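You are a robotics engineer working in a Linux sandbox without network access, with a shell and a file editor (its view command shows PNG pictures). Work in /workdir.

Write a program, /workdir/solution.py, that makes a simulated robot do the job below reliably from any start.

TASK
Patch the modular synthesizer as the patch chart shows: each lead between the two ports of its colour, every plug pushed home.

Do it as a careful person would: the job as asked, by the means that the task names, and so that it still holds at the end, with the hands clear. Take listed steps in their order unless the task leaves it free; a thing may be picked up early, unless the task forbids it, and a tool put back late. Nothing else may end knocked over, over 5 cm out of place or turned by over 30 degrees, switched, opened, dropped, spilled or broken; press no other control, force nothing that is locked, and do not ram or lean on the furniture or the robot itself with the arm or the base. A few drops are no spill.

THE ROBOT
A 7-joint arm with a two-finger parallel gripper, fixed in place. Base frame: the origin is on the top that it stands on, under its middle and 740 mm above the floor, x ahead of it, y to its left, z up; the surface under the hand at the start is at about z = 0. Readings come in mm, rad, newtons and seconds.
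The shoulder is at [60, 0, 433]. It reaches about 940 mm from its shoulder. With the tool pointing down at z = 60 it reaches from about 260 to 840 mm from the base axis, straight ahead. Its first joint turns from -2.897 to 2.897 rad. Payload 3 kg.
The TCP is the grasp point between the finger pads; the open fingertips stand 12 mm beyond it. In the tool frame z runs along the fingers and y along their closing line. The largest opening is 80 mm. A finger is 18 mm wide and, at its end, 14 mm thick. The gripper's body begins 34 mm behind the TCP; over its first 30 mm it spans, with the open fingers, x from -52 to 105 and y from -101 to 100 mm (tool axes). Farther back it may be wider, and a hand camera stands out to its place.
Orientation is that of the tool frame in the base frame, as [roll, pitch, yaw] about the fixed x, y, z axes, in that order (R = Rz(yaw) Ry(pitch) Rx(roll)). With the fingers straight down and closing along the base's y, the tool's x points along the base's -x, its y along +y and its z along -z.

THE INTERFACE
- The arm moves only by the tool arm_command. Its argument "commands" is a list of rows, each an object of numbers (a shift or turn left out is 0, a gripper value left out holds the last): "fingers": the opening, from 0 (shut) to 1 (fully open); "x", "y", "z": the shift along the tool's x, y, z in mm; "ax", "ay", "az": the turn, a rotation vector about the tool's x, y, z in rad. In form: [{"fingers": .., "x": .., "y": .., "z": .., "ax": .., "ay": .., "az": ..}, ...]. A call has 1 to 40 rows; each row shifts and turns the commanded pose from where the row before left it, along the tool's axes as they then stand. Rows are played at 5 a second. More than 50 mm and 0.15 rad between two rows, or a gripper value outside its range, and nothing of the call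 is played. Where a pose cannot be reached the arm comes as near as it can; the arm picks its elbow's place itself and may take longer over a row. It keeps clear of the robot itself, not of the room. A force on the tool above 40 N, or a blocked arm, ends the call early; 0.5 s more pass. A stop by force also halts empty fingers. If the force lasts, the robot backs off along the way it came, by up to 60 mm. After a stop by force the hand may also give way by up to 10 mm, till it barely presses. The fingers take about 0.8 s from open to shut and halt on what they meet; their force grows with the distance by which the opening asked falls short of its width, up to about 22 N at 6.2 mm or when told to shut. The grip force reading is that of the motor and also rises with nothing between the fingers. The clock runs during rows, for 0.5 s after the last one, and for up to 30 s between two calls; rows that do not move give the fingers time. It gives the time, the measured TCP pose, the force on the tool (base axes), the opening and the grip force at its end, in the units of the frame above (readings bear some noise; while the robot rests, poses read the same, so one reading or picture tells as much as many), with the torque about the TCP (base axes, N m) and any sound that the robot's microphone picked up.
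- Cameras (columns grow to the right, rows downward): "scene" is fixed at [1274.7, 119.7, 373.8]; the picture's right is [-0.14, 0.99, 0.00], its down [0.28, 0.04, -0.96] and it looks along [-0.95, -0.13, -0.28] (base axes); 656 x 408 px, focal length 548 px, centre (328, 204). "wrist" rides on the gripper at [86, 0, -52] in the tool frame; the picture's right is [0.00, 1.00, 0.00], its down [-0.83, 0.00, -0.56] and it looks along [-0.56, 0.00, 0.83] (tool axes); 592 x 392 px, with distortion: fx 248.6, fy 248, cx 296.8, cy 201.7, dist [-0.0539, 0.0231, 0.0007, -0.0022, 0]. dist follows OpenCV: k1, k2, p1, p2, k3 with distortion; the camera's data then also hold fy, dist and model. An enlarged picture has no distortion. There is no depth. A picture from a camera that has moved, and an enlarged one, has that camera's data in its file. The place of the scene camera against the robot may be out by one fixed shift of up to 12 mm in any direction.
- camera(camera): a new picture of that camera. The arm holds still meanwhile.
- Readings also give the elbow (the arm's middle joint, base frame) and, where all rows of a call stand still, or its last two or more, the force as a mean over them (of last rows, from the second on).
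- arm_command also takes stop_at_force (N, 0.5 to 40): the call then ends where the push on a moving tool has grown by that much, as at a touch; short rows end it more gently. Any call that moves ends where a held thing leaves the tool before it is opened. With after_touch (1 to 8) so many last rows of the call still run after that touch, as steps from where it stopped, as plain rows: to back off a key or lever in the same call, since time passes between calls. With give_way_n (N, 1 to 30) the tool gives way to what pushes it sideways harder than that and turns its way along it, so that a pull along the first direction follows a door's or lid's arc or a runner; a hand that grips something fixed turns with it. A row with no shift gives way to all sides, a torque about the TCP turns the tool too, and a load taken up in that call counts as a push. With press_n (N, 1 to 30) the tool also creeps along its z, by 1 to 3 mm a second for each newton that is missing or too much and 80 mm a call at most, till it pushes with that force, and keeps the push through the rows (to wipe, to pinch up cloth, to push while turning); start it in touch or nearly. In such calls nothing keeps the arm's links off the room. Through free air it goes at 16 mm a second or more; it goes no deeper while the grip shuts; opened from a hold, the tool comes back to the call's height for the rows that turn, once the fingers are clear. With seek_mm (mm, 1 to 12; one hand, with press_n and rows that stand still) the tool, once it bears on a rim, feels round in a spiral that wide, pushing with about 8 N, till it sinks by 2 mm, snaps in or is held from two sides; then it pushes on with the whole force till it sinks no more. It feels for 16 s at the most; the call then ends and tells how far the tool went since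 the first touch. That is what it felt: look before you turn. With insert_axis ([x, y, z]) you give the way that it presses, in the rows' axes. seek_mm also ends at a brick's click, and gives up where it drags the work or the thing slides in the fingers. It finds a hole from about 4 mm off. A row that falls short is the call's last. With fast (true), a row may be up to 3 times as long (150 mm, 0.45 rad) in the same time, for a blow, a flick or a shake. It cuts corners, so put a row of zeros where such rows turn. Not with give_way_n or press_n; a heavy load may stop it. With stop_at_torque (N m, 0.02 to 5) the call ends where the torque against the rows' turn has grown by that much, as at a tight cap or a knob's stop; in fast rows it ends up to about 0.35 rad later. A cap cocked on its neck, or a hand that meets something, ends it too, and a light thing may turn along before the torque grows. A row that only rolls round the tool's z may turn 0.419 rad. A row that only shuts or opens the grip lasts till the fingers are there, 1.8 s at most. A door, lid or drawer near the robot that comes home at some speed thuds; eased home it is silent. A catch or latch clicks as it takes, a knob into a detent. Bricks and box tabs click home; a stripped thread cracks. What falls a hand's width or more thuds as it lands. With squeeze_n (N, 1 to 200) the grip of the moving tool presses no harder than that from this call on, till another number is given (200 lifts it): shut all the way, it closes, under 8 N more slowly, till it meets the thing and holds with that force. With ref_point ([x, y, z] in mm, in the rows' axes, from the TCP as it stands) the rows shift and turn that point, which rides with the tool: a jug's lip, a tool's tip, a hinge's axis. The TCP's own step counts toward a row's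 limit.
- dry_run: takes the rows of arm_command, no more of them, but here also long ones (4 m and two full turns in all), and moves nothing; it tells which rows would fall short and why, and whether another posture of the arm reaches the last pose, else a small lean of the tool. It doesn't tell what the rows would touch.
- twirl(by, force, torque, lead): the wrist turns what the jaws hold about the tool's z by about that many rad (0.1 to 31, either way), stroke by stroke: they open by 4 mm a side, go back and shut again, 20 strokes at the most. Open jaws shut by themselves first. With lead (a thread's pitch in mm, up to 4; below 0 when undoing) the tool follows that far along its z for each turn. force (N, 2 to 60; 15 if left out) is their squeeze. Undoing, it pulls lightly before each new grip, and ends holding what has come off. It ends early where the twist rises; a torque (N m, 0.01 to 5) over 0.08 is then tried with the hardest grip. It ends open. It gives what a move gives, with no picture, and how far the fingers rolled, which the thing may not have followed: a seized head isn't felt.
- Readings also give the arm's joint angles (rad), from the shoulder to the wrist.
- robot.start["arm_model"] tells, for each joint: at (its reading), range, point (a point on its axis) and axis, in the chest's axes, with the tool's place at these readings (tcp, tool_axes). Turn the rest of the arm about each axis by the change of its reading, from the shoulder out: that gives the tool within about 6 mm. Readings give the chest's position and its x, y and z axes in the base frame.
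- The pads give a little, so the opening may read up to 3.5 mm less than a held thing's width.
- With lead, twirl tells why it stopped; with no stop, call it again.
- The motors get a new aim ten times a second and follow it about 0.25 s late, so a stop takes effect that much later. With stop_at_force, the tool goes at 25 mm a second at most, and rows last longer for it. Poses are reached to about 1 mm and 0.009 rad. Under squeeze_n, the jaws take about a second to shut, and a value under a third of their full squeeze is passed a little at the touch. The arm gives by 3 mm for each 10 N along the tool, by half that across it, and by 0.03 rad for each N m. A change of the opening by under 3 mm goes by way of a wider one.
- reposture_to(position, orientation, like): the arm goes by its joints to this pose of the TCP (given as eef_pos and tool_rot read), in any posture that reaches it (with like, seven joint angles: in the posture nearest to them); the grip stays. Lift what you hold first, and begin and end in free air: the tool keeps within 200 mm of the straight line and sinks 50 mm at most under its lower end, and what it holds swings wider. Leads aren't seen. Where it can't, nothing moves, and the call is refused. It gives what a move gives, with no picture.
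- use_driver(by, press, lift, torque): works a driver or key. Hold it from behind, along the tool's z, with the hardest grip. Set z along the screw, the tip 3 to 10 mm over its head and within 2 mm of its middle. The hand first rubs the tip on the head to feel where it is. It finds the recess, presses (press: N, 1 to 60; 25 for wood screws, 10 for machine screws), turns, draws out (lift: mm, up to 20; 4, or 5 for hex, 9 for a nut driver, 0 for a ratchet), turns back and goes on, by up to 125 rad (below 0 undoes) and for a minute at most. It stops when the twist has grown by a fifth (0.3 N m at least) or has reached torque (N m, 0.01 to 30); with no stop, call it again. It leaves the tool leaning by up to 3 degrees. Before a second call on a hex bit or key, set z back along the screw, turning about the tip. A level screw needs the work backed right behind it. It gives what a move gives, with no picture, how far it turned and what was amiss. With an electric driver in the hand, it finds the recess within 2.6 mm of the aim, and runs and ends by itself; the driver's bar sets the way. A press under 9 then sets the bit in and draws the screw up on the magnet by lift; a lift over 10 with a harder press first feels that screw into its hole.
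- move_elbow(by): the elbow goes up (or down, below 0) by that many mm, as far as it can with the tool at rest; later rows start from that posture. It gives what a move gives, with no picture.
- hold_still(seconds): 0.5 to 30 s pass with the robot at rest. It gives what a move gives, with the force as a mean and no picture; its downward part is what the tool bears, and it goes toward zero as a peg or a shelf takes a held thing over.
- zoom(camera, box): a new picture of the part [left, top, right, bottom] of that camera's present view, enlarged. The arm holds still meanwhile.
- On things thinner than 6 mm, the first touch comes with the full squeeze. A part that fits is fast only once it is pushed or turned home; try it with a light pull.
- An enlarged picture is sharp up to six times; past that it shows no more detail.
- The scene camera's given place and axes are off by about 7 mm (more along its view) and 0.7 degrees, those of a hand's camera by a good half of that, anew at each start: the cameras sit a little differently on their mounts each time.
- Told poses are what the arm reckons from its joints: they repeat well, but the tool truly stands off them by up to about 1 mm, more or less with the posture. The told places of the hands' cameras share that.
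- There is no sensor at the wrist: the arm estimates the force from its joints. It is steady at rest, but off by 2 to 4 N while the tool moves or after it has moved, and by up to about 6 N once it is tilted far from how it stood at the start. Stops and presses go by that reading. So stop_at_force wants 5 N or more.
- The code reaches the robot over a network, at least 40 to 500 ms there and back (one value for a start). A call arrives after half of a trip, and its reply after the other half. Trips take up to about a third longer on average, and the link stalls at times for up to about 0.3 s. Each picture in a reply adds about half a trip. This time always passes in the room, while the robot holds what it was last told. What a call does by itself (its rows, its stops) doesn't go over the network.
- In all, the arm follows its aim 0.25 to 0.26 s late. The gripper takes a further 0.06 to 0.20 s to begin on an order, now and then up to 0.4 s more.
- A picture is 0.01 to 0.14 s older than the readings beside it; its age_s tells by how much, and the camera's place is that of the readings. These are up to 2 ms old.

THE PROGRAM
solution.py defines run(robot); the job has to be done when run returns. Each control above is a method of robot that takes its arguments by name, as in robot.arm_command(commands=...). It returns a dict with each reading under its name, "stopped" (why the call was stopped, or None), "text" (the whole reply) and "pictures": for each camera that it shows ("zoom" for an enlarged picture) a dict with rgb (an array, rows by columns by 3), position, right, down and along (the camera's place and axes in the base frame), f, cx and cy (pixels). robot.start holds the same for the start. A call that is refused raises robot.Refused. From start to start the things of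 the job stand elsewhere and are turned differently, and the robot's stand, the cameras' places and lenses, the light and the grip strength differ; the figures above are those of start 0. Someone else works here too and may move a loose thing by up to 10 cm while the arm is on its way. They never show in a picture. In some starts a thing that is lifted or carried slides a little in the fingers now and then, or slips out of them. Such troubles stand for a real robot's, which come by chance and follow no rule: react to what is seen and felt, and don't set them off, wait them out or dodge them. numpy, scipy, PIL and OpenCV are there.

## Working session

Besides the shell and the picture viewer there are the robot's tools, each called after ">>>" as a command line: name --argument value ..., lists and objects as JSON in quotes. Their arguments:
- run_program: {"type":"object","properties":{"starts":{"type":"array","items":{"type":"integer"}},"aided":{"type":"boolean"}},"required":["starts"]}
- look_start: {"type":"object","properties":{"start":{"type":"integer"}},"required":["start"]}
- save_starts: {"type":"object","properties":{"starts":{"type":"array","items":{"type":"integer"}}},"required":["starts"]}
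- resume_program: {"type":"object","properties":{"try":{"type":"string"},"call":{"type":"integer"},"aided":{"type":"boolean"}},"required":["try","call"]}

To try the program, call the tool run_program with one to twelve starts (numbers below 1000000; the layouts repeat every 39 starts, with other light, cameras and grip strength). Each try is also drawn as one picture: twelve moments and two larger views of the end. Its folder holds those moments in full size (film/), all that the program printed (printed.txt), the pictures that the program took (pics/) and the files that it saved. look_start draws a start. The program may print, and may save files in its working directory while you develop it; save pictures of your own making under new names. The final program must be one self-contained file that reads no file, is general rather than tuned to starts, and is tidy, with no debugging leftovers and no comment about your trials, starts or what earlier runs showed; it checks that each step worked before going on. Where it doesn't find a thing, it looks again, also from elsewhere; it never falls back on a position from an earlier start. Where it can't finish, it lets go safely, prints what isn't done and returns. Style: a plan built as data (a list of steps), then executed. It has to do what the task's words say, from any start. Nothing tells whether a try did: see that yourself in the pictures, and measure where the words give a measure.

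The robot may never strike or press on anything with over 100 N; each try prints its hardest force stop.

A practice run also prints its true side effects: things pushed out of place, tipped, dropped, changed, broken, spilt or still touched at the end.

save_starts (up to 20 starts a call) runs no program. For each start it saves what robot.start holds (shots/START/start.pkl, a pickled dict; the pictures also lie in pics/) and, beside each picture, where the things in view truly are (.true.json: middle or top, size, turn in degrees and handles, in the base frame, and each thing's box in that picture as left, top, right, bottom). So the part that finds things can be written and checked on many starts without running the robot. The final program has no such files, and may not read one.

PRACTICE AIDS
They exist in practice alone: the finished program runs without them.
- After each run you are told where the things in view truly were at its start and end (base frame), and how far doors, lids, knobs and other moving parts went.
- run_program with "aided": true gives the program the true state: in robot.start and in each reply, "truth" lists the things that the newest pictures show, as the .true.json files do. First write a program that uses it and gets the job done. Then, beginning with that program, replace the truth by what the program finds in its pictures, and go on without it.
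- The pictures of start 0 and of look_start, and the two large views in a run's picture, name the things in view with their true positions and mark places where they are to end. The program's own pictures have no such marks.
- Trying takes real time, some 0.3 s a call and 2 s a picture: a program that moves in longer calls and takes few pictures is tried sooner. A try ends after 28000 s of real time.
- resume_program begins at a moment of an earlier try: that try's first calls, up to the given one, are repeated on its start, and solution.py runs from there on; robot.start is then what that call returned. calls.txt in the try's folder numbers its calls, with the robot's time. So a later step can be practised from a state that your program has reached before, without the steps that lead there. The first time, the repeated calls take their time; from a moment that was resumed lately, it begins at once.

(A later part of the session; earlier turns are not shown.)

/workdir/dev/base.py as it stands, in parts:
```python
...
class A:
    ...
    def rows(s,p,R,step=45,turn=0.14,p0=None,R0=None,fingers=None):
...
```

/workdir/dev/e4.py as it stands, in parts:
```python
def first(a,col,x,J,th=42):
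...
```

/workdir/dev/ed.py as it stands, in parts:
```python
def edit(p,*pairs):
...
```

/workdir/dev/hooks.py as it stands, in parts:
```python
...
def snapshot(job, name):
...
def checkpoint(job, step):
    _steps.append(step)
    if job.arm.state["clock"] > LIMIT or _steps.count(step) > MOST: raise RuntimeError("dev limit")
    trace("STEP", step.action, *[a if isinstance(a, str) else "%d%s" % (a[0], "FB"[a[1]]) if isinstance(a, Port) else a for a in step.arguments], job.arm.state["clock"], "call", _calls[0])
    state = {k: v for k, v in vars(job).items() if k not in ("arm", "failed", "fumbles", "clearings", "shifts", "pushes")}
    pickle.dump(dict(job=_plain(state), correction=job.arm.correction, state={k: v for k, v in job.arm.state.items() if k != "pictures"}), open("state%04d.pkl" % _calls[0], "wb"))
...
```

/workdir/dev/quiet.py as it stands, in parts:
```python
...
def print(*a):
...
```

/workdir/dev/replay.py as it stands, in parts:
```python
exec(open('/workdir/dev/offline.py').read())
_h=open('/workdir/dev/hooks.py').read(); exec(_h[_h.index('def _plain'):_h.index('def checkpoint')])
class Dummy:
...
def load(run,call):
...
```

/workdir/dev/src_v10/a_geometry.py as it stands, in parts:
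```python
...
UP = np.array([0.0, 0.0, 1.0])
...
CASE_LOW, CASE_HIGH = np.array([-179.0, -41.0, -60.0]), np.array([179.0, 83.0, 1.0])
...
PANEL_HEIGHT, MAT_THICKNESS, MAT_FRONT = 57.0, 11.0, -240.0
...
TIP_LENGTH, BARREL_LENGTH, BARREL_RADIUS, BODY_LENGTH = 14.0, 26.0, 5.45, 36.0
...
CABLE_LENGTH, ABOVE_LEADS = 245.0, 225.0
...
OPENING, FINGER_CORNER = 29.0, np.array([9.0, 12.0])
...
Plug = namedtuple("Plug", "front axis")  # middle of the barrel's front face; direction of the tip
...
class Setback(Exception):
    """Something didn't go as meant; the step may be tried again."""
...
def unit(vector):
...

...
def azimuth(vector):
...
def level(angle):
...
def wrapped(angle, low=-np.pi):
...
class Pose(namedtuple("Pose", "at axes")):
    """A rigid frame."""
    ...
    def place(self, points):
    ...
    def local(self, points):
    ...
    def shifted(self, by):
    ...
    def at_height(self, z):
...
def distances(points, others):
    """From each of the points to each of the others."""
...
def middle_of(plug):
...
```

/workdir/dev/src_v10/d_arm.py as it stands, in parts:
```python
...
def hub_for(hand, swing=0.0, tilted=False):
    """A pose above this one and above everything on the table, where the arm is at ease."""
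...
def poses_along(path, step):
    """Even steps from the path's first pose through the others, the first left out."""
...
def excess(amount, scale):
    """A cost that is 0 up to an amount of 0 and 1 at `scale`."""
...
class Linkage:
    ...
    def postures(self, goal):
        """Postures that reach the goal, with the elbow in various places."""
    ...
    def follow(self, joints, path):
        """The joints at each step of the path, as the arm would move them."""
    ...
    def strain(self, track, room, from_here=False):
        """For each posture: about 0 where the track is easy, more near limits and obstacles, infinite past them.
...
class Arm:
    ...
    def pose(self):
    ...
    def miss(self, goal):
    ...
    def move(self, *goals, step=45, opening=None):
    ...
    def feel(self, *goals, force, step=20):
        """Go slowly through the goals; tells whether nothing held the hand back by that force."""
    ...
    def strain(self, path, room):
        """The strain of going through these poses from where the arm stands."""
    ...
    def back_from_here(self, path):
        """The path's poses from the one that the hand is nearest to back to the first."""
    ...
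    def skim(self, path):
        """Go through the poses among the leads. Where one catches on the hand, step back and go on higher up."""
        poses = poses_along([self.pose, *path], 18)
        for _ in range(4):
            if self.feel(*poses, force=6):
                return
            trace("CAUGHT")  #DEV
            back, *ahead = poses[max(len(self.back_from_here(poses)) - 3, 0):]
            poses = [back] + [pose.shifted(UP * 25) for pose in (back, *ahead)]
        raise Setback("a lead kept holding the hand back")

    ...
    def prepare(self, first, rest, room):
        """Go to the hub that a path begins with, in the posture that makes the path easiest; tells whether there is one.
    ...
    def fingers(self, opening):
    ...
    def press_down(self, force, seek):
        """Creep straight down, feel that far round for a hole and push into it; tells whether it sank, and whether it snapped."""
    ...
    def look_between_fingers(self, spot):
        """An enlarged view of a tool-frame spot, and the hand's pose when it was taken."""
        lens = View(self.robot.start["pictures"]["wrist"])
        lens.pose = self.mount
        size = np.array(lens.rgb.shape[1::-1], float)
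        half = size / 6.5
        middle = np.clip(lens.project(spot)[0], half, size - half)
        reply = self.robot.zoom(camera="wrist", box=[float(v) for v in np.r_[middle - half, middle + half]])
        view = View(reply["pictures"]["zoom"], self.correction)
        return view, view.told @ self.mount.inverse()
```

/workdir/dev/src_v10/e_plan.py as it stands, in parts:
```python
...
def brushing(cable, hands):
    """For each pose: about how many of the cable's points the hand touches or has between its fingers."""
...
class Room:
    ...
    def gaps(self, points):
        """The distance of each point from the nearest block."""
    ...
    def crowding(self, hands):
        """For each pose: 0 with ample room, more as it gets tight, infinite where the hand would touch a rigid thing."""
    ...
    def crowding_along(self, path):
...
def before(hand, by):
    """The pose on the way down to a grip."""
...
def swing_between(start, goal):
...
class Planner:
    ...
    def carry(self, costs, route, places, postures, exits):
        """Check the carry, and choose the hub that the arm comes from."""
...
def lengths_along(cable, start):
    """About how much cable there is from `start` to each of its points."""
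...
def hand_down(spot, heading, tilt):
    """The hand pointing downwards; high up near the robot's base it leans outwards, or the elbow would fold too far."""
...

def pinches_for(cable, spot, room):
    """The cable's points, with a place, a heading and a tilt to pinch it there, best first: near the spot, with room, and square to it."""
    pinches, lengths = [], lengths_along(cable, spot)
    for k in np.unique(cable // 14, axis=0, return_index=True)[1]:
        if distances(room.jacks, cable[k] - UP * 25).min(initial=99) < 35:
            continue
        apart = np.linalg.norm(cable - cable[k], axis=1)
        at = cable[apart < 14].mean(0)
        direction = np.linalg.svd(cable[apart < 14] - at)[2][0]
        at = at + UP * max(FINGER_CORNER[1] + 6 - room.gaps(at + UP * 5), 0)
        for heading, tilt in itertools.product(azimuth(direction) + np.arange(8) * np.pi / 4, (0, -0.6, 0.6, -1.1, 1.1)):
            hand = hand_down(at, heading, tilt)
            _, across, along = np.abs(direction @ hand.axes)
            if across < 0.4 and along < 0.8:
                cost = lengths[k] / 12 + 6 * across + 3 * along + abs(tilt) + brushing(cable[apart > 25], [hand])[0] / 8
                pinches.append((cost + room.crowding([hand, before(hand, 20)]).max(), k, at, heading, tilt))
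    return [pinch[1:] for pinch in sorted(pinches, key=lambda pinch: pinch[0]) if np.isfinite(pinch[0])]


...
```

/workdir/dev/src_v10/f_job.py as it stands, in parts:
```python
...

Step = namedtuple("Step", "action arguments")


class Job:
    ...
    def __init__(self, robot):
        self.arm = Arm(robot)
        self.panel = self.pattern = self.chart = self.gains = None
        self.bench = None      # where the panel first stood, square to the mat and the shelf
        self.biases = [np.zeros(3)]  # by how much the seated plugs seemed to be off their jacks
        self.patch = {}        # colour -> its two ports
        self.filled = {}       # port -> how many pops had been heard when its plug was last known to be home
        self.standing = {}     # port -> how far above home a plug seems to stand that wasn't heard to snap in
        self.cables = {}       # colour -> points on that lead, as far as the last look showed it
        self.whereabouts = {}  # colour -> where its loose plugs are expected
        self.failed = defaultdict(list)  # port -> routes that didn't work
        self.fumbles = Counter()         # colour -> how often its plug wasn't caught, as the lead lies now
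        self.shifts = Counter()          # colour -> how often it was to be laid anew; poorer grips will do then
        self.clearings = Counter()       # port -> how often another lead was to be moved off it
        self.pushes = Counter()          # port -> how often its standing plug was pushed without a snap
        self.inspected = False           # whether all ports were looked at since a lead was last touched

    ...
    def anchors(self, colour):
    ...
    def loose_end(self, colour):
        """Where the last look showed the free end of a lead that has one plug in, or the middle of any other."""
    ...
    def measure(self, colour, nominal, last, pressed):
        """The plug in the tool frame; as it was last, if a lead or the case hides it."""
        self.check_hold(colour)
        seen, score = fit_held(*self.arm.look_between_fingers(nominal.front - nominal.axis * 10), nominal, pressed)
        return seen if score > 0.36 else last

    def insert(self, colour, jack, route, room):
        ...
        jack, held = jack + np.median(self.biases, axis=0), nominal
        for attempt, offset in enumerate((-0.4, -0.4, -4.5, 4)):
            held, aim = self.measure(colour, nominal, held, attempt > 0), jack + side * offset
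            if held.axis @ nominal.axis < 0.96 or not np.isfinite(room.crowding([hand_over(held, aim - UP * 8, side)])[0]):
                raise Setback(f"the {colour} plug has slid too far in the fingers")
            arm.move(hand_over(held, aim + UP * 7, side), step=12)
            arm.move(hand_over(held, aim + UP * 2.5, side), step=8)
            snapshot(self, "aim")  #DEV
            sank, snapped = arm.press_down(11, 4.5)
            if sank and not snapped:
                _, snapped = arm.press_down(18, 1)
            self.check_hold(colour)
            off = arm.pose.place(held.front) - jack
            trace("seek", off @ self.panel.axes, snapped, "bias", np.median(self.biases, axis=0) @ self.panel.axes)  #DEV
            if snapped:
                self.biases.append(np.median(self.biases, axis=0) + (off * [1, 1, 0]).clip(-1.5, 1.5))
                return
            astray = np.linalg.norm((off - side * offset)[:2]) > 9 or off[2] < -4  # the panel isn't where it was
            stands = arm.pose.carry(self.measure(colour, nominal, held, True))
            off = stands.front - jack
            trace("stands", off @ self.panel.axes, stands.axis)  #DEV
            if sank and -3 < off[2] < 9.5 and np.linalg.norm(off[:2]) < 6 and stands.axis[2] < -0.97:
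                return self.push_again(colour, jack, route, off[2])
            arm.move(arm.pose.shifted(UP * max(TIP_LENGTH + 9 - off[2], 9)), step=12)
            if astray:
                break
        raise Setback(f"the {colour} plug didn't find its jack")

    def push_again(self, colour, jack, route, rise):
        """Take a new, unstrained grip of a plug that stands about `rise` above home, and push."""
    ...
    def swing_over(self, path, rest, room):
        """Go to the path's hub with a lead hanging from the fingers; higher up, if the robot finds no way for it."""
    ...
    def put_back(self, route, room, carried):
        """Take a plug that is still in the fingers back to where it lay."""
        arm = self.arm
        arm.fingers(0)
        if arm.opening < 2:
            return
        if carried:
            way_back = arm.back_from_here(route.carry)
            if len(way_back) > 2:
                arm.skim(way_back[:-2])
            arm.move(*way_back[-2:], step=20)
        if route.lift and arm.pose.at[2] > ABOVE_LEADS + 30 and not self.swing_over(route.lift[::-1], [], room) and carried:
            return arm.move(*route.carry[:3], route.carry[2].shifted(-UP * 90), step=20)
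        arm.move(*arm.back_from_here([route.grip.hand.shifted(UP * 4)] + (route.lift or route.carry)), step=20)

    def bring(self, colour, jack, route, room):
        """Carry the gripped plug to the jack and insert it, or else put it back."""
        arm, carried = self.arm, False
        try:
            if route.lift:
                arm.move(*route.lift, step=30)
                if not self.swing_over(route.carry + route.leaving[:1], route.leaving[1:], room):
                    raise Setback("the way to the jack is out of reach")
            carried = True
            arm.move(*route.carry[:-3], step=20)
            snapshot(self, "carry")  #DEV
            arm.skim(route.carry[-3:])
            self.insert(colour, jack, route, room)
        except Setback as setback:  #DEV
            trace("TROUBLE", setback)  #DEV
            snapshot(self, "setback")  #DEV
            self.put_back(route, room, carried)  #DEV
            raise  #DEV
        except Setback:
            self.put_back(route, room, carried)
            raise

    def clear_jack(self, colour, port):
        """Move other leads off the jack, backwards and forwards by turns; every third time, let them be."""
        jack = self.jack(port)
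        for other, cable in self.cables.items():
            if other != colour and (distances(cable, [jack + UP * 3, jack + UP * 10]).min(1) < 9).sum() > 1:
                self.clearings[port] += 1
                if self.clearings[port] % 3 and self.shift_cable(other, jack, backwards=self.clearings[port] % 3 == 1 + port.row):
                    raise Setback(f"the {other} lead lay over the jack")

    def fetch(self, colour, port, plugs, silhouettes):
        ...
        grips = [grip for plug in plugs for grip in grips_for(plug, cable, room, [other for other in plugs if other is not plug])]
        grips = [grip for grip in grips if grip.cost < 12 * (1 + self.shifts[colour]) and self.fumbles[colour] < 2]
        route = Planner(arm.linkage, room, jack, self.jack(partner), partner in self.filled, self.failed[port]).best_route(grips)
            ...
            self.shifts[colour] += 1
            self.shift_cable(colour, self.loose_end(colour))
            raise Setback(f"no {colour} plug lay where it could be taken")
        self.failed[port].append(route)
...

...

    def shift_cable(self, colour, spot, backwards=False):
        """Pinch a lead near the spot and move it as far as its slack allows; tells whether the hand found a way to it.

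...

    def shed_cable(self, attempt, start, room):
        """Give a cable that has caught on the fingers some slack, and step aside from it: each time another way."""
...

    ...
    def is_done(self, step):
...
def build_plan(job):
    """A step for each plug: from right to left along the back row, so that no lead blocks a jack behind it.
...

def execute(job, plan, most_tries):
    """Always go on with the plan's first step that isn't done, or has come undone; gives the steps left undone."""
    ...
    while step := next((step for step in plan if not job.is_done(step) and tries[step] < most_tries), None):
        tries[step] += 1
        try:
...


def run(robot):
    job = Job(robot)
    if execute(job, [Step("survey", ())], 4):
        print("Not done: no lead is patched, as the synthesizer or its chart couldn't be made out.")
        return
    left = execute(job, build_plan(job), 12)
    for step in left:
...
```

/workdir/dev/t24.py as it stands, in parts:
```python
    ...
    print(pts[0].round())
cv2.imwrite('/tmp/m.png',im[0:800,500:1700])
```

```bash
cd /workdir; cat > /tmp/e.py <<'EOF'
exec(open('dev/ed.py').read())
edit('src/d_arm.py',
('''        """Go through the poses among the leads. Where one catches on the hand, step back and go on higher up."""
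        poses = poses_along([self.pose, *path], 18)
        for _ in range(4):
            if self.feel(*poses, force=6):
                return
''','''        """Go through the poses among the leads. Where one catches on the hand well short of the end, step back and go on higher up."""
        poses = poses_along([self.pose, *path], 18)
        for _ in range(4):
            free = self.feel(*poses, force=6)
            if self.miss(poses[-1]) < 20:
                return
            if free:
                raise Setback("a pose is out of reach")
'''),
("half = size / 6.5","half = size / 6"))
edit('src/f_job.py',
("nominal.front - nominal.axis * 10","nominal.front - nominal.axis * 8"),
('''            sank, snapped = arm.press_down(11, 4.5)
            if sank and not snapped:
                _, snapped = arm.press_down(18, 1)
''','''            sank, snapped = arm.press_down(11, 4.5)
            height = arm.pose.at[2]
            if sank and not snapped:
                _, snapped = arm.press_down(18, 1)
'''),
(('''            astray = np.linalg.norm''','''            arm.move(arm.pose.shifted(UP * max(TIP_LENGTH + 9'''),
'''            if sank and height - arm.pose.at[2] < 3 and 0 < off[2] < 7:  # one that had tipped over in the fingers would have gone on tipping
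                return self.push_again(colour, jack, route, off[2])
            astray = np.linalg.norm((off - side * offset)[:2]) > 9 or off[2] < -4  # the panel isn't where it was
            held = self.measure(colour, nominal, held, True)
            stands = arm.pose.carry(held)
            off = stands.front - jack
            trace("stands", off @ self.panel.axes, stands.axis)  #DEV
            if sank and -3 < off[2] < 9.5 and np.linalg.norm(off[:2]) < 6 and stands.axis[2] < -0.97:
                return self.push_again(colour, jack, route, off[2])
'''),
(('''        """Take a plug that is still in the fingers back''','''    def bring('''),
'''        """Take a plug that is still in the fingers back to where it lay; a free lead goes back above the others."""
        arm = self.arm
        arm.fingers(0)
        if arm.opening < 2:
            return
        if carried and route.lift:
            arm.skim([pose.at_height(ABOVE_LEADS + 20) for pose in (arm.pose, *arm.back_from_here(route.carry[1:]))])
            arm.move(route.carry[0], step=25)
        elif carried:
            arm.skim(arm.back_from_here(route.carry))
        way_down = [route.grip.hand.shifted(UP * 4)] + (route.lift or route.carry[:1])
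        if route.lift and arm.pose.at[2] > ABOVE_LEADS + 30 and not self.swing_over(route.lift[::-1], [], room) and carried:
            way_down = [route.carry[2].shifted(-UP * 90)] + route.carry[2::-1]
        way_down = arm.back_from_here(way_down)
        if len(way_down) > 2:
            arm.move(*way_down[:-2], step=25)
        arm.feel(*way_down[-2:], force=10)

'''),
("grip.cost < 12 * (1 + self.shifts[colour])","grip.cost < 16 + 6 * self.shifts[colour]"),
("            self.shift_cable(colour, self.loose_end(colour))\n","            self.lay_anew(colour, plugs)\n"),
('''                if self.clearings[port] % 3 and self.shift_cable(other, jack, backwards=self.clearings[port] % 3 == 1 + port.row):
''','''                if self.clearings[port] % 3 and self.move_off(other, jack, backwards=self.clearings[port] % 3 == 1 + port.row):
'''),
(('''    def shift_cable(''','''    def shed_cable('''),
'''    def move_off(self, colour, jack, backwards):
        """Take a patched lead up and back or else forwards, and lay any other anew; tells whether the hand found a way to it."""
        cable, tops = self.cables[colour], [anchor + UP * BODY_LENGTH for anchor in self.anchors(colour)]
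        if len(tops) < 2:
            return self.lay_anew(colour, [])
        x, y, _ = self.panel.local(np.mean(tops, axis=0))
        wish = self.panel.place([x, y + 70, 110] if backwards else [x, -100, 20])
        return self.shift(colour, cable, jack, [(top, lengths_along(cable, top)) for top in tops], wish)

    def lay_anew(self, colour, plugs):
        """Take a lead by its free end to a clear place on the mat; tells whether the hand found a way to it."""
        cable, end, tops = self.cables[colour], self.loose_end(colour), [anchor + UP * BODY_LENGTH for anchor in self.anchors(colour)]
        tethers = [(top, lengths_along(cable, top)) for top in tops]
        if plugs:
            plug = plugs[self.shifts[colour] % len(plugs)]
            spine = plug.front - np.outer(np.arange(-4, BODY_LENGTH + 12, 4), plug.axis)
            cable, end = np.vstack([spine[3:], cable[distances(cable, spine).min(1) > 8]]), middle_of(plug)
            tethers = [(top, CABLE_LENGTH + 20 - 1.1 * lengths_along(cable, end)) for top in tops]
        return self.shift(colour, cable, end, tethers, clear_place(self.room(but=colour), *tops or [end]))

    def shift(self, colour, cable, spot, tethers, wish):
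        """Pinch the cable near the spot, but not where that has just failed, and move it towards `wish`."""
        arm, room = self.arm, self.room(but=colour)
        for path in shifts_for(cable, spot, tethers, wish, room, self.misses[colour]):
            if arm.prepare(path, [hub_for(path[-1])], room):
                trace("shift", colour, self.panel.local(path[2].at), self.panel.local(path[-1].at), "swing %.1f" % swing_between(path[2], path[-1]))  #DEV
                arm.move(path[1], opening=OPENING)
                arm.feel(path[2].shifted(-UP), force=8, step=10)
                arm.fingers(0)
                trace("pinch", arm.opening)  #DEV
                snapshot(self, "pinch")  #DEV
                self.misses[colour].append(path[2].at)
                if arm.opening > 1:
                    arm.feel(*path[3:], force=7)
                    self.whereabouts[colour], self.misses[colour] = arm.pose.at, []
                return True
        self.misses[colour] = []
        return False

'''),
('''        self.fumbles = Counter() ''','''        self.misses = defaultdict(list)  # colour -> where a pinch didn't catch that lead
        self.fumbles = Counter() '''),
(('''def execute(''','''        tries[step] += 1'''),
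'''def execute(job, plan, rounds):
    """Go on with the plan's first step that isn't done, or has come undone; gives the steps left undone.

    A step that has failed TRIES_PER_ROUND times waits for the next round, as the other steps may make room for it.
    """
    tries = Counter()
    while steps := [step for step in plan if not job.is_done(step) and tries[step] < rounds * TRIES_PER_ROUND]:
        step = min(steps, key=lambda step: tries[step] // TRIES_PER_ROUND)
'''),
('Step = namedtuple("Step", "action arguments")\n','Step = namedtuple("Step", "action arguments")\nTRIES_PER_ROUND = 5\n'),
('[Step("survey", ())], 4)','[Step("survey", ())], 1)'),("build_plan(job), 12)","build_plan(job), 3)"))
edit('src/e_plan.py',
(('def pinches_for(',None),'''def clear_place(room, origin):
    """A place just above the mat in front of `origin`, with few leads near the way out to it."""
    x = np.clip(room.panel.local(origin)[0] * 0.7, -110, 110)
    places = room.panel.place([[x + aside, -175, MAT_THICKNESS + 16 - PANEL_HEIGHT] for aside in range(-90, 91, 15)])
    ways = [np.linspace(place, place + unit((origin - place) * [1, 1, 0] + 1e-6) * 60, 6) for place in places]
    costs = [np.clip(1.5 - distances(room.cables, way).min(1) / 24, 0, 1).sum() / 8 for way in ways]
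    radii = np.linalg.norm(places[:, :2], axis=1)
    return places[np.argmin(costs + np.linspace(-1.5, 1.5, len(places)) ** 2 + excess(400 - radii, 30) + excess(radii - 680, 30))]


def pinches_for(cable, spot, room, misses):
    """The cable's points, with a place, a heading and a tilt to pinch it there, best first: near the spot, with room, and square to it."""
    pinches, lengths, shunned = [], lengths_along(cable, spot), [*(jack + UP * 25 for jack in room.jacks), *misses]
    for k in np.unique(cable // 14, axis=0, return_index=True)[1]:
        if (distances(shunned, cable[k])[:, 0] < [35] * len(room.jacks) + [18] * len(misses)).any():
            continue
        apart = np.linalg.norm(cable - cable[k], axis=1)
        at = cable[apart < 14].mean(0)
        direction = np.linalg.svd(cable[apart < 14] - at)[2][0]
        at = at + UP * max(FINGER_CORNER[1] + 6 - room.gaps(at + UP * 5), 0)
        others = room.cables[np.linalg.norm(room.cables - at, axis=1) < 50]
        for heading, tilt in itertools.product(azimuth(direction) + np.arange(8) * np.pi / 4, (0, -0.6, 0.6, -1.1, 1.1)):
            hand = hand_down(at, heading, tilt)
            _, across, along = np.abs(direction @ hand.axes)
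            if across < 0.4 and along < 0.8:
                cost = lengths[k] / 12 + 6 * across + 3 * along + abs(tilt) + brushing(cable[apart > 25], [hand])[0] / 8
                pinches.append((cost + brushing(others, [hand])[0] + room.crowding([hand, before(hand, 20)]).max(), k, at, heading, tilt))
    return [pinch[1:] for pinch in sorted(pinches, key=lambda pinch: pinch[0]) if np.isfinite(pinch[0])]


def shifts_for(cable, spot, tethers, wish, room, misses):
    """Paths from a hub that pinch a lead near the spot and move it towards `wish`, as far as its tethers allow.

    A tether is the top of a seated plug, with the slack from there to each of the cable's points.
    A lead with one plug in is lifted and swung round that plug, so that its free end points away from it.
    """
    for k, at, heading, tilt in pinches_for(cable, spot, room, misses)[:60]:
        hand, goal, swings = hand_down(at, heading, tilt), wish, [0]
        for top, slack in tethers:
            goal = top + (goal - top) * np.clip(0.82 * slack[k] / np.linalg.norm(goal - top), 0.1, 1)
        height = max(at[2], goal[2], room.panel.at[2] + (50 if tethers else 110))
        over = np.r_[((at + goal) / 2 if tethers else goal + room.panel.axes[:, 1] * 70)[:2], height]
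        if len(tethers) == 1:
            near = np.linalg.norm(cable - cable[k], axis=1) < 20
            onwards = np.sign((slack[near] - slack[near].mean()) @ cable[near] @ hand.axes[:, 0])
            swings = wrapped(azimuth(goal - top) - azimuth(onwards * level(heading))) * np.array([0.9, 0.45])
            over = top + unit(level(azimuth(over - top)) + 0.45 * UP) * np.linalg.norm(goal - top)
        for swing in swings:
            path = [hub_for(hand, tilted=True), before(hand, 50), hand, hand_down(np.r_[at[:2], height], heading, tilt),
                    hand_down(over, heading + swing / 2, tilt / 3), hand_down(goal, heading + swing, 0)]
            if np.isfinite(room.crowding_along(path)):
                yield path


'''))
s=open('dev/hooks.py').read().replace('"clearings", "shifts", "pushes")','"clearings", "shifts", "pushes", "misses")'); open('dev/hooks.py','w').write(s)
EOF
python3 /tmp/e.py; cat > dev/t34.py <<'EOF'
"""lay_anew on the saved bad lays"""
exec(open('/workdir/dev/replay.py').read())
def trace(*a): pass
bad=pickle.load(open('/workdir/dev/bad.pkl','rb'))
for (run,call),b in bad.items():
    if sys.argv[1:] and '%s:%d'%(run,call) not in sys.argv[1:]: continue
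    job=load(run,call); arm=job.arm; L=arm.linkage; job.cables=b['cables']; job.panel=Pose(*b['panel']); plugs=[Plug(*p) for p in b['plugs']]; n=[0]; t=time.time()
    print(run,call,b['colour'],b['port'],*[job.panel.local(middle_of(p)).round() for p in plugs],end=' ')
    def prep(first,rest,room):
        path=first+rest; P0=L.postures(first[-1]); P=L.follow(P0,first[::-1])[-1] if len(P0) else P0; c=L.strain(L.follow(P,path),room) if len(P0) else np.array([np.inf]); n[0]+=1
        if np.isfinite(c).any():
            print('->',*[job.panel.local(p.at).round() for p in (first[2],first[-2],first[-1])],'z',(first[2].axes[:,2]@job.panel.axes).round(1),'sw %.1f'%swing_between(first[2],first[-1]),np.sort(c)[:1].round(1),'cr %.1f'%room.crowding_along(first),'n',n[0],'t %.0f'%(time.time()-t),end=''); raise Setback
        return False
    arm.prepare=prep
    with contextlib.suppress(Setback): job.lay_anew(b['colour'],plugs)
    print(flush=True)
EOF
timeout 560 python3 dev/t34.py 2>&1 | sed 's/  */ /g; s/\. / /g; s/\.\]/]/g'
```

```text
029_start48 351 red 1F [-204 -72 -36] -> [-157 -4 56] [-131 -116 80] [-112 -115 -4] z [-0.3 0 -1 ] sw 1.7 [1.3] cr 0.0 n 17 t 1
029_start49 197 blue 4F -> [-137 -28 17] [ -95 -112 102] [ -21 -134 -16] z [ 0.4 0.8 -0.5] sw 0.4 [2.5] cr 0.3 n 1 t 0
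029_start49 453 green 0B [-127 28 10] -> [-126 10 17] [-117 -145 106] [ -19 -175 -30] z [ 0 -0.6 -0.8] sw 1.4 [4.3] cr 1.2 n 2 t 1
029_start49 470 green 0B [-100 -86 -33] -> [ -66 -120 32] [ -45 -151 96] [ -20 -153 -21] z [-0 -0 -1] sw 2.2 [5.1] cr 0.0 n 3 t 0
029_start49 489 green 0B [ -43 -151 -40] -> [ -36 -144 -33] [ -27 -174 106] [ -19 -175 -30] z [ 0 0 -1] sw 0.7 [6.3] cr 1.5 n 1 t 1
029_start49 596 green 2F [-150 -126 -39] -> [-74 -61 11] [-88 -62 79] [-97 -72 5] z [-0.1 0.6 -0.8] sw 0.2 [4.7] cr 2.4 n 15 t 1
029_start49 613 green 2F [-158 -105 -40] -> [-75 -78 3] [-88 -72 82] [-94 -80 2] z [ 0.1 0.6 -0.8] sw 0.5 [5.5] cr 1.1 n 1 t 0
029_start49 630 green 2F [-157 -101 -41] -> [-74 -75 1] [-83 -80 87] [-89 -89 -1] z [ 0 0.6 -0.8] sw 0.5 [4.7] cr 0.9 n 1 t 1
031_start126 173 blue 4F [-120 -57 -25] -> [-85 -68 15] [ -59 -131 105] [ -21 -140 -18] z [ 0 0 -1] sw 0.9 [3.3] cr 0.5 n 14 t 1
031_start126 194 blue 4F [-139 -50 -36] -> [-34 -83 17] [-28 -77 79] [-23 -80 2] z [ 0.5 0.3 -0.8] sw 0.9 [0.3] cr 0.3 n 1 t 0
031_start126 213 blue 4F [-139 -49 -37] -> [-33 -80 10] [-28 -79 80] [-23 -82 2] z [ 0.5 0.2 -0.8] sw 1.1 [0.9] cr 0.2 n 1 t 1
031_start126 232 blue 4F [-135 -49 -38] -> [-29 -76 -0] [-26 -83 82] [-23 -86 0] z [ 0.6 0.1 -0.8] sw 1.2 [1.1] cr 0.2 n 1 t 1
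031_start126 251 blue 4F [-136 -48 -37] -> [-25 -75 1] [-24 -80 80] [-23 -83 1] z [ 0.5 0.3 -0.8] sw 1.0 [0.4] cr 0.3 n 1 t 1
031_start126 270 blue 4F [-143 -48 -39] -> [-24 -71 6] [-24 -70 76] [-24 -73 5] z [ 0.3 0.5 -0.8] sw 0.5 [0.1] cr 1.1 n 1 t 1
031_start127 391 blue 4F -> [ 36 -21 37] [ 28 -103 96] [ -11 -119 -11] z [ 0.1 0.6 -0.8] sw 0.2 [0.2] cr 0.3 n 1 t 0
031_start127 416 blue 4F [-37 -81 -28] -> [-45 -89 62] [ -28 -108 93] [ -12 -112 -9] z [ 0.4 0.4 -0.8] sw 0.9 [0.2] cr 0.1 n 1 t 0
031_start127 502 blue 2B 
031_start127 538 blue 2B -> [-70 -28 19] [ -53 -105 110] [ -53 -175 -30] z [-0.3 0.8 -0.5] sw 0.0 [0.7] cr 0.9 n 1 t 1
031_start127 597 blue 2B [-67 18 14] -> [-120 -44 41] [ -62 -105 110] [ -62 -175 -30] z [ 0 0 -1] sw 0.0 [1.8] cr 0.0 n 1 t 0
031_start127 616 blue 2B 
031_start40 307 green 0B [ 152 -101 -40] [124 -85 -40] -> [ 65 -132 5] [ 106 -105 110] [ 106 -175 -30] z [ 0 0 -1] sw 0.0 [4] cr 0.1 n 3 t 1
031_start40 372 green 0B [ 111 -125 -40] -> [ 111 -125 -33] [ 93 -105 110] [ 93 -175 -30] z [ 0 0 -1] sw 0.0 [6.1] cr 0.6 n 2 t 1
031_start87 109 orange 5F [ 32 -49 -28] -> [ 87 -70 37] [ 70 -106 93] [ 56 -109 -8] z [-0.6 0.7 -0.5] sw -0.8 [1.2] cr 0.0 n 1 t 1
031_start87 130 orange 5F [ 35 -53 -36] -> [101 -80 13] [ 84 -103 91] [ 66 -107 -7] z [ 0 0.9 -0.5] sw -0.1 [0.7] cr 0.0 n 1 t 1
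031_start87 156 orange 5F [ 35 -53 -38] -> [ 98 -72 -2] [ 75 -115 97] [ 54 -118 -11] z [ 0 0 -1] sw 2.2 [0.2] cr 0.0 n 1 t 1
031_start87 168 orange 5F [ 35 -53 -39] -> [ 97 -71 -4] [ 74 -117 97] [ 54 -120 -11] z [ 0 0 -1] sw 2.0 [0.2] cr 0.1 n 1 t 1
031_start87 187 orange 5F [ 36 -53 -39] -> [101 -71 -4] [ 77 -111 94] [ 55 -113 -9] z [ 0 0 -1] sw 2.0 [0.2] cr 0.0 n 1 t 1
031_start87 214 orange 5F [ 35 -53 -37] -> [ 97 -81 25] [ 74 -88 84] [ 52 -89 -1] z [-0.5 0.2 -0.8] sw -1.4 [0.5] cr 0.0 n 3 t 1
032_start121 145 orange 5F [142 -51 4] -> [148 -16 23] [ 107 -145 111] [ 48 -150 -22] z [ 0 0.9 -0.5] sw -0.2 [0.6] cr 0.1 n 1 t 1
032_start121 162 orange 5F [ 95 -80 -39] -> [154 -42 24] [107 -90 86] [ 51 -93 -2] z [ 0.6 0.6 -0.5] sw 0.5 [0.4] cr 0.0 n 9 t 1
032_start121 178 orange 5F [ 94 -81 -39] -> [154 -48 36] [111 -78 82] [ 61 -85 1] z [ 0.7 0.6 -0.5] sw 0.6 [0.4] cr 0.0 n 1 t 1
032_start165 286 green 2F [-211 -27 -31] -> [-169 14 69] [-146 -84 83] [-115 -86 0] z [-0.4 -0 -0.9] sw -1.4 [2.9] cr 0.0 n 9 t 1
032_start165 309 green 2F -> [-203 21 36] [-176 -90 88] [-112 -99 -4] z [-0.3 -0 -1 ] sw -0.7 [6.6] cr 0.0 n 11 t 1
032_start165 349 green 2F -> [-210 35 37] [-188 -72 83] [-115 -87 -0] z [-0.3 -0 -0.9] sw -1.2 [4.6] cr 0.0 n 1 t 0
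032_start165 373 green 2F -> [-210 37 38] [-190 -35 70] [-121 -58 10] z [-0.3 -0 -0.9] sw 2.1 [5.8] cr 0.0 n 6 t 1
032_start165 397 green 2F -> [-204 37 27] [-187 -37 69] [-121 -57 10] z [ 0.1 0.9 -0.5] sw 0.4 [5.5] cr 1.8 n 16 t 1
032_start165 425 green 2F -> [-188 -16 60] [-159 -31 60] [-126 -36 17] z [-0.5 0.1 -0.9] sw 1.7 [2.8] cr 0.0 n 9 t 1
032_start17 55 purple 3B [173 -64 -33] -> [219 4 22] [193 -81 88] [ 131 -100 -4] z [ 0.5 0.3 -0.8] sw 0.8 [3.6] cr 1.7 n 49 t 2
032_start17 73 purple 3B [173 -66 -33] -> [153 13 62] [126 -75 79] [110 -76 4] z [ 0.4 -0 -0.9] sw -1.3 [3.5] cr 0.0 n 9 t 1
032_start17 89 purple 3B [171 -66 -33] -> [154 14 61] [127 -76 79] [110 -77 3] z [ 0.4 -0 -0.9] sw -1.3 [3.5] cr 0.0 n 21 t 1
032_start17 106 purple 3B [117 -51 -25] -> [169 -30 20] [ 132 -118 98] [ 98 -118 -11] z [ 0.6 0.2 -0.8] sw 0.9 [2] cr 0.5 n 25 t 1
032_start17 125 purple 3B [107 43 7] -> [154 3 59] [ 121 -101 91] [ 102 -103 -5] z [ 0.4 -0 -0.9] sw 1.0 [2.3] cr 0.0 n 2 t 1
032_start23 120 orange 5F [120 -50 -22] -> [173 39 52] [144 -54 79] [ 55 -77 3] z [ 0.5 -0 -0.9] sw 0.1 [0.7] cr 0.8 n 1 t 1
032_start23 140 orange 5F -> [155 -36 33] [ 132 -110 98] [ 86 -125 -13] z [ 0.2 0 -1 ] sw 1.2 [1.6] cr 0.3 n 5 t 1
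032_start23 203 orange 5F [ 85 -52 -19] -> [125 -24 72] [108 -94 88] [ 76 -101 -5] z [ 0.3 0 -1 ] sw 0.9 [0.6] cr 0.0 n 2 t 1
```

```bash
cd /workdir; cat > dev/t35.py <<'EOF'
exec(open('/workdir/dev/replay.py').read())
bad=pickle.load(open('/workdir/dev/bad.pkl','rb')); rows=[]
COL=dict(red=(0,0,255),orange=(0,140,255),yellow=(0,200,200),green=(0,170,0),blue=(255,80,0),purple=(200,0,160))
for a in sys.argv[1:]:
    run,call=a.split(':'); b=bad[run,int(call)]; P=Pose(*b['panel']); ims=[]
    for (i,j),org,size in (((0,1),(270,130),(540,330)),((0,2),(270,200),(540,330)),((1,2),(230,200),(360,330))):
        im=np.full((size[1],size[0],3),255,np.uint8); f=lambda p:(int(org[0]+p[i]),int(org[1]-p[j]))
        cv2.rectangle(im,f(CASE_LOW),f(CASE_HIGH),(150,150,150),1)
        for c,pts in b['cables'].items():
            for p in P.local(pts) if len(pts) else []: cv2.circle(im,f(p),3 if c==b['colour'] else 1,COL[c],-1)
        for fr,ax in b['plugs']: cv2.line(im,f(P.local(fr+ax*14)),f(P.local(fr-ax*36)),(0,0,0),2)
        cv2.putText(im,a,(5,15),0,.5,(0,0,0)); cv2.rectangle(im,(0,0),(size[0]-1,size[1]-1),(0,0,0),1); ims.append(im)
    rows.append(np.hstack(ims))
cv2.imwrite('/tmp/m.png',np.vstack(rows))
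EOF
python3 dev/t35.py 032_start23:120 032_start17:55 032_start165:286 032_start165:349 031_start126:173
```

```text
(no output)
```

View /tmp/m.png

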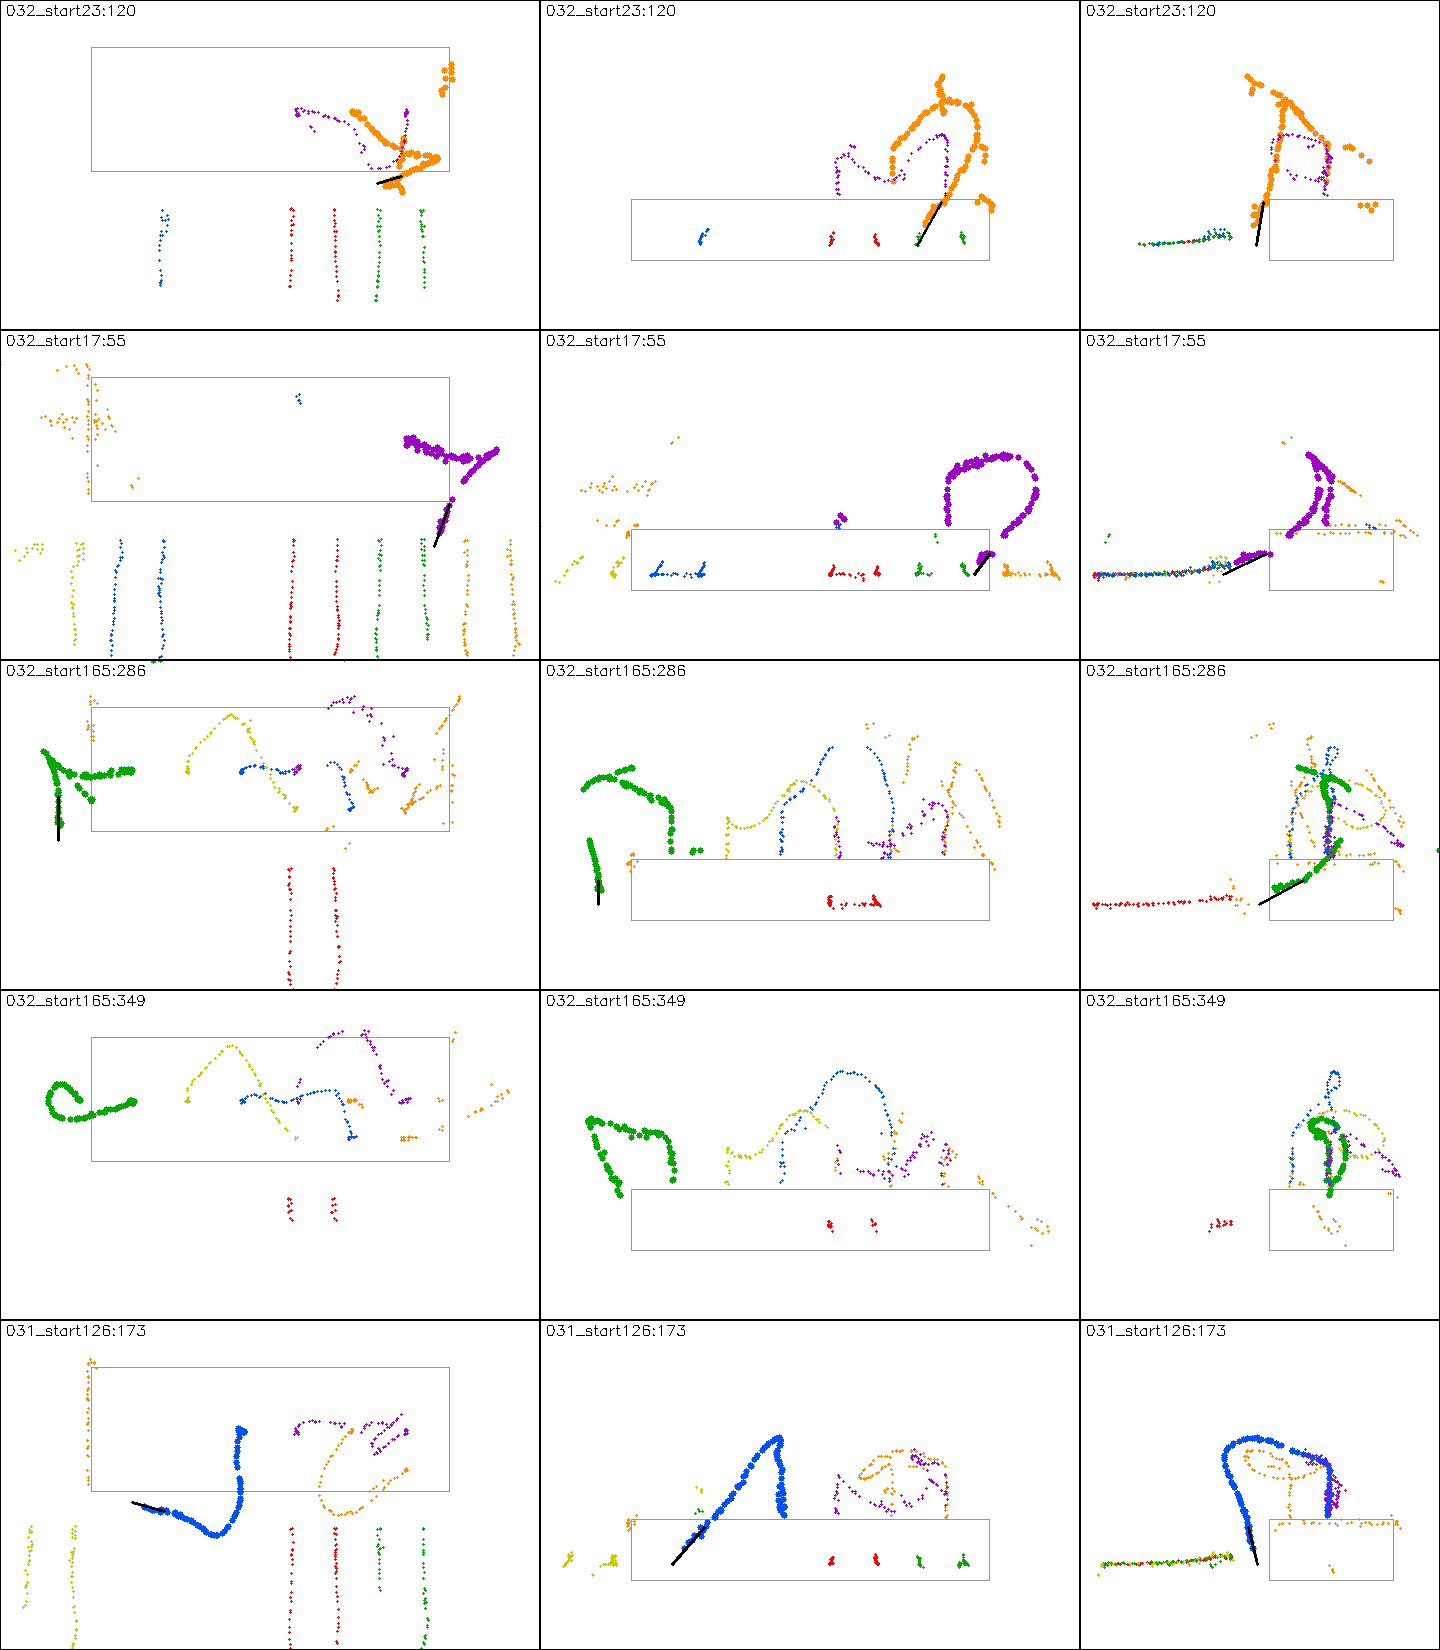

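```bash
cd /workdir; cat > dev/t36.py <<'EOF'
exec(open('/workdir/dev/replay.py').read())
def trace(*a): pass
bad=pickle.load(open('/workdir/dev/bad.pkl','rb'))
for a in sys.argv[1:]:
    run,call=a.split(':'); call=int(call); b=bad[run,call]
    job=load(run,call); arm=job.arm; L=arm.linkage; job.cables=b['cables']; job.panel=Pose(*b['panel']); plugs=[Plug(*p) for p in b['plugs']]; n=[0]
    print(a,'base at',job.panel.local(np.zeros(3)).round())
    def prep(first,rest,room):
        n[0]+=1; P0=L.postures(first[2]); s=''
        for name,path in (('in',first[2::-1]),('up',first[2:4]),('over',first[2:5]),('goal',first[2:]),('hub',first[2:]+rest)):
            c=L.strain(L.follow(P0,path),room) if len(P0) else np.array([np.inf]); s+=' %s %.1f'%(name,c.min())
        print('  ',job.panel.local(first[2].at).round(),'r %.0f'%np.linalg.norm(first[2].at[:2]),'z',(first[2].axes[:,2]@job.panel.axes).round(1),'x',(first[2].axes[:,0]@job.panel.axes).round(1),'sw %.1f'%swing_between(first[2],first[-1]),len(P0),len(L.postures(first[-1])),s)
        if n[0]>9: raise Setback
        return False
    arm.prepare=prep
    with contextlib.suppress(Setback): job.lay_anew(b['colour'],plugs)
EOF
python3 dev/t36.py 032_start17:55 032_start165:286 029_start48:351 031_start126:173 | sed 's/  */ /g; s/\. / /g; s/\.\]/]/g'
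```

```text
032_start17:55 base at [495 -14 -56]
 [174 -60 -30] r 324 z [ 0 0 -1] x [-0.3 -0.9 0 ] sw 0.3 11 19 in inf up 0.9 over 1.7 goal 5.9 hub inf
 [174 -60 -30] r 324 z [ 0 0 -1] x [-0.3 -0.9 0 ] sw 0.1 11 19 in inf up 0.9 over 2.0 goal inf hub inf
 [174 -60 -30] r 324 z [ 0 0 -1] x [0.3 0.9 0 ] sw 0.3 11 27 in inf up 2.9 over 2.9 goal 2.9 hub 2.9
 [174 -60 -30] r 324 z [ 0 0 -1] x [0.3 0.9 0 ] sw 0.1 11 20 in inf up 2.9 over 2.9 goal 2.9 hub 3.0
 [173 -62 -31] r 325 z [ 0 0 -1] x [-0.3 -0.9 0 ] sw 0.3 12 19 in inf up 0.6 over 1.4 goal 1.4 hub inf
 [173 -62 -31] r 325 z [ 0 0 -1] x [-0.3 -0.9 0 ] sw 0.1 12 19 in inf up 0.6 over 1.6 goal 1.6 hub inf
 [173 -62 -31] r 325 z [ 0 0 -1] x [0.3 0.9 0 ] sw 0.3 13 27 in inf up 2.9 over 2.9 goal 2.9 hub 2.9
 [173 -62 -31] r 325 z [ 0 0 -1] x [0.3 0.9 0 ] sw 0.1 13 20 in inf up 2.9 over 2.9 goal 2.9 hub 3.0
 [214 -0 15] r 281 z [ 0 0 -1] x [-0.8 -0.7 0 ] sw 0.7 9 20 in inf up 2.0 over 2.2 goal 2.2 hub inf
 [214 -0 15] r 281 z [ 0 0 -1] x [-0.8 -0.7 0 ] sw 0.4 9 16 in inf up 2.0 over 2.3 goal 2.4 hub inf
032_start165:286 base at [-514 6 -57]
 [-211 -21 -28] r 304 z [ 0 0 -1] x [-0 -1 0] sw 0.2 6 15 in inf up 4.2 over 11.2 goal 11.2 hub 11.2
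 [-211 -21 -28] r 304 z [ 0 0 -1] x [-0 -1 0] sw 0.1 6 14 in inf up 4.2 over 11.2 goal 11.2 hub 11.2
 [-211 -21 -28] r 304 z [ 0 0 -1] x [0 1 0] sw 0.2 10 13 in inf up inf over inf goal inf hub inf
 [-211 -21 -28] r 304 z [ 0 0 -1] x [0 1 0] sw 0.1 10 13 in inf up inf over inf goal inf hub inf
 [-211 -23 -29] r 304 z [ 0 0 -1] x [-0 -1 0] sw 0.2 6 15 in inf up 4.1 over 11.5 goal 11.5 hub 11.5
 [-211 -23 -29] r 304 z [ 0 0 -1] x [-0 -1 0] sw 0.1 6 14 in inf up 4.1 over 11.5 goal 11.5 hub 11.5
 [-211 -23 -29] r 304 z [ 0 0 -1] x [0 1 0] sw 0.2 11 13 in inf up inf over inf goal inf hub inf
 [-211 -23 -29] r 304 z [ 0 0 -1] x [0 1 0] sw 0.1 11 13 in inf up inf over inf goal inf hub inf
 [-169 14 69] r 345 z [-0.4 -0 -0.9] x [ 0.9 0.2 -0.4] sw -1.4 14 19 in 0.8 up 0.4 over 1.1 goal 1.1 hub 1.9
 [-169 14 69] r 345 z [-0.4 -0 -0.9] x [ 0.9 0.2 -0.4] sw -0.7 14 14 in 0.8 up 0.4 over 1.2 goal 1.2 hub 2.0
029_start48:351 base at [-515 5 -56]
 [-204 -71 -33] r 321 z [ 0 0 -1] x [-0.3 -1 0 ] sw 0.5 10 15 in inf up 2.6 over 3.1 goal 3.1 hub 3.1
 [-204 -71 -33] r 321 z [ 0 0 -1] x [-0.3 -1 0 ] sw 0.2 10 14 in inf up 2.6 over 3.1 goal 3.1 hub 3.1
 [-202 -66 -33] r 321 z [ 0 0 -1] x [-0.3 -1 0 ] sw 0.5 11 15 in inf up 2.4 over 3.1 goal 3.1 hub 3.1
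 [-202 -66 -33] r 321 z [ 0 0 -1] x [-0.3 -1 0 ] sw 0.2 11 14 in inf up 2.4 over 3.1 goal 3.1 hub 3.1
 [-204 -71 -33] r 321 z [ 0 0 -1] x [0.3 1 0 ] sw 0.5 13 12 in inf up 3.1 over 3.1 goal 3.1 hub 3.1
 [-204 -71 -33] r 321 z [ 0 0 -1] x [0.3 1 0 ] sw 0.2 13 13 in inf up 3.1 over 3.1 goal 3.1 hub 3.1
 [-202 -66 -33] r 321 z [ 0 0 -1] x [0.3 1 0 ] sw 0.5 12 12 in inf up 3.1 over 3.1 goal 3.1 hub 3.1
 [-202 -66 -33] r 321 z [ 0 0 -1] x [0.3 1 0 ] sw 0.2 12 13 in inf up 3.1 over 3.1 goal 3.1 hub 3.1
 [-198 -51 -30] r 322 z [ 0 0 -1] x [-0.3 -1 0 ] sw 0.5 10 15 in inf up 2.0 over 2.8 goal 2.8 hub 2.8
 [-198 -51 -30] r 322 z [ 0 0 -1] x [-0.3 -1 0 ] sw 0.2 10 14 in inf up 2.0 over 2.8 goal 2.8 hub 2.8
031_start126:173 base at [-515 6 -57]
 [-85 -68 15] r 436 z [ 0.5 -0.2 -0.8] x [ 0.8 -0.3 0.6] sw 1.8 4 12 in inf up 2.0 over inf goal inf hub inf
 [-85 -68 15] r 436 z [ 0.5 -0.2 -0.8] x [ 0.8 -0.3 0.6] sw 0.9 4 12 in inf up 2.0 over 6.0 goal 6.2 hub inf
 [-84 -68 16] r 437 z [ 0.5 -0.2 -0.8] x [ 0.8 -0.3 0.6] sw 1.8 4 12 in 4.4 up 1.8 over inf goal inf hub inf
 [-84 -68 16] r 437 z [ 0.5 -0.2 -0.8] x [ 0.8 -0.3 0.6] sw 0.9 4 12 in 4.4 up 1.8 over 6.0 goal 6.5 hub inf
 [-76 -73 27] r 445 z [ 0.5 -0.3 -0.8] x [ 0.7 -0.4 0.6] sw 1.9 5 12 in 2.4 up 0.5 over 1.3 goal inf hub inf
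 [-76 -73 27] r 445 z [ 0.5 -0.3 -0.8] x [ 0.7 -0.4 0.6] sw 1.0 5 13 in 2.4 up 0.5 over 0.9 goal 3.2 hub inf
 [-76 -73 27] r 445 z [ 0.5 -0.3 -0.8] x [-0.7 0.4 -0.6] sw 1.9 1 17 in inf up 1.6 over inf goal inf hub inf
 [-76 -73 27] r 445 z [ 0.5 -0.3 -0.8] x [-0.7 0.4 -0.6] sw 1.0 1 14 in inf up 1.6 over inf goal inf hub inf
 [-72 -76 33] r 450 z [ 0.5 -0.3 -0.8] x [ 0.7 -0.5 0.6] sw 2.0 5 11 in 0.7 up 0.1 over 1.1 goal inf hub inf
 [-72 -76 33] r 450 z [ 0.5 -0.3 -0.8] x [ 0.7 -0.5 0.6] sw 1.0 5 12 in 0.7 up 0.1 over 1.8 goal inf hub inf
```

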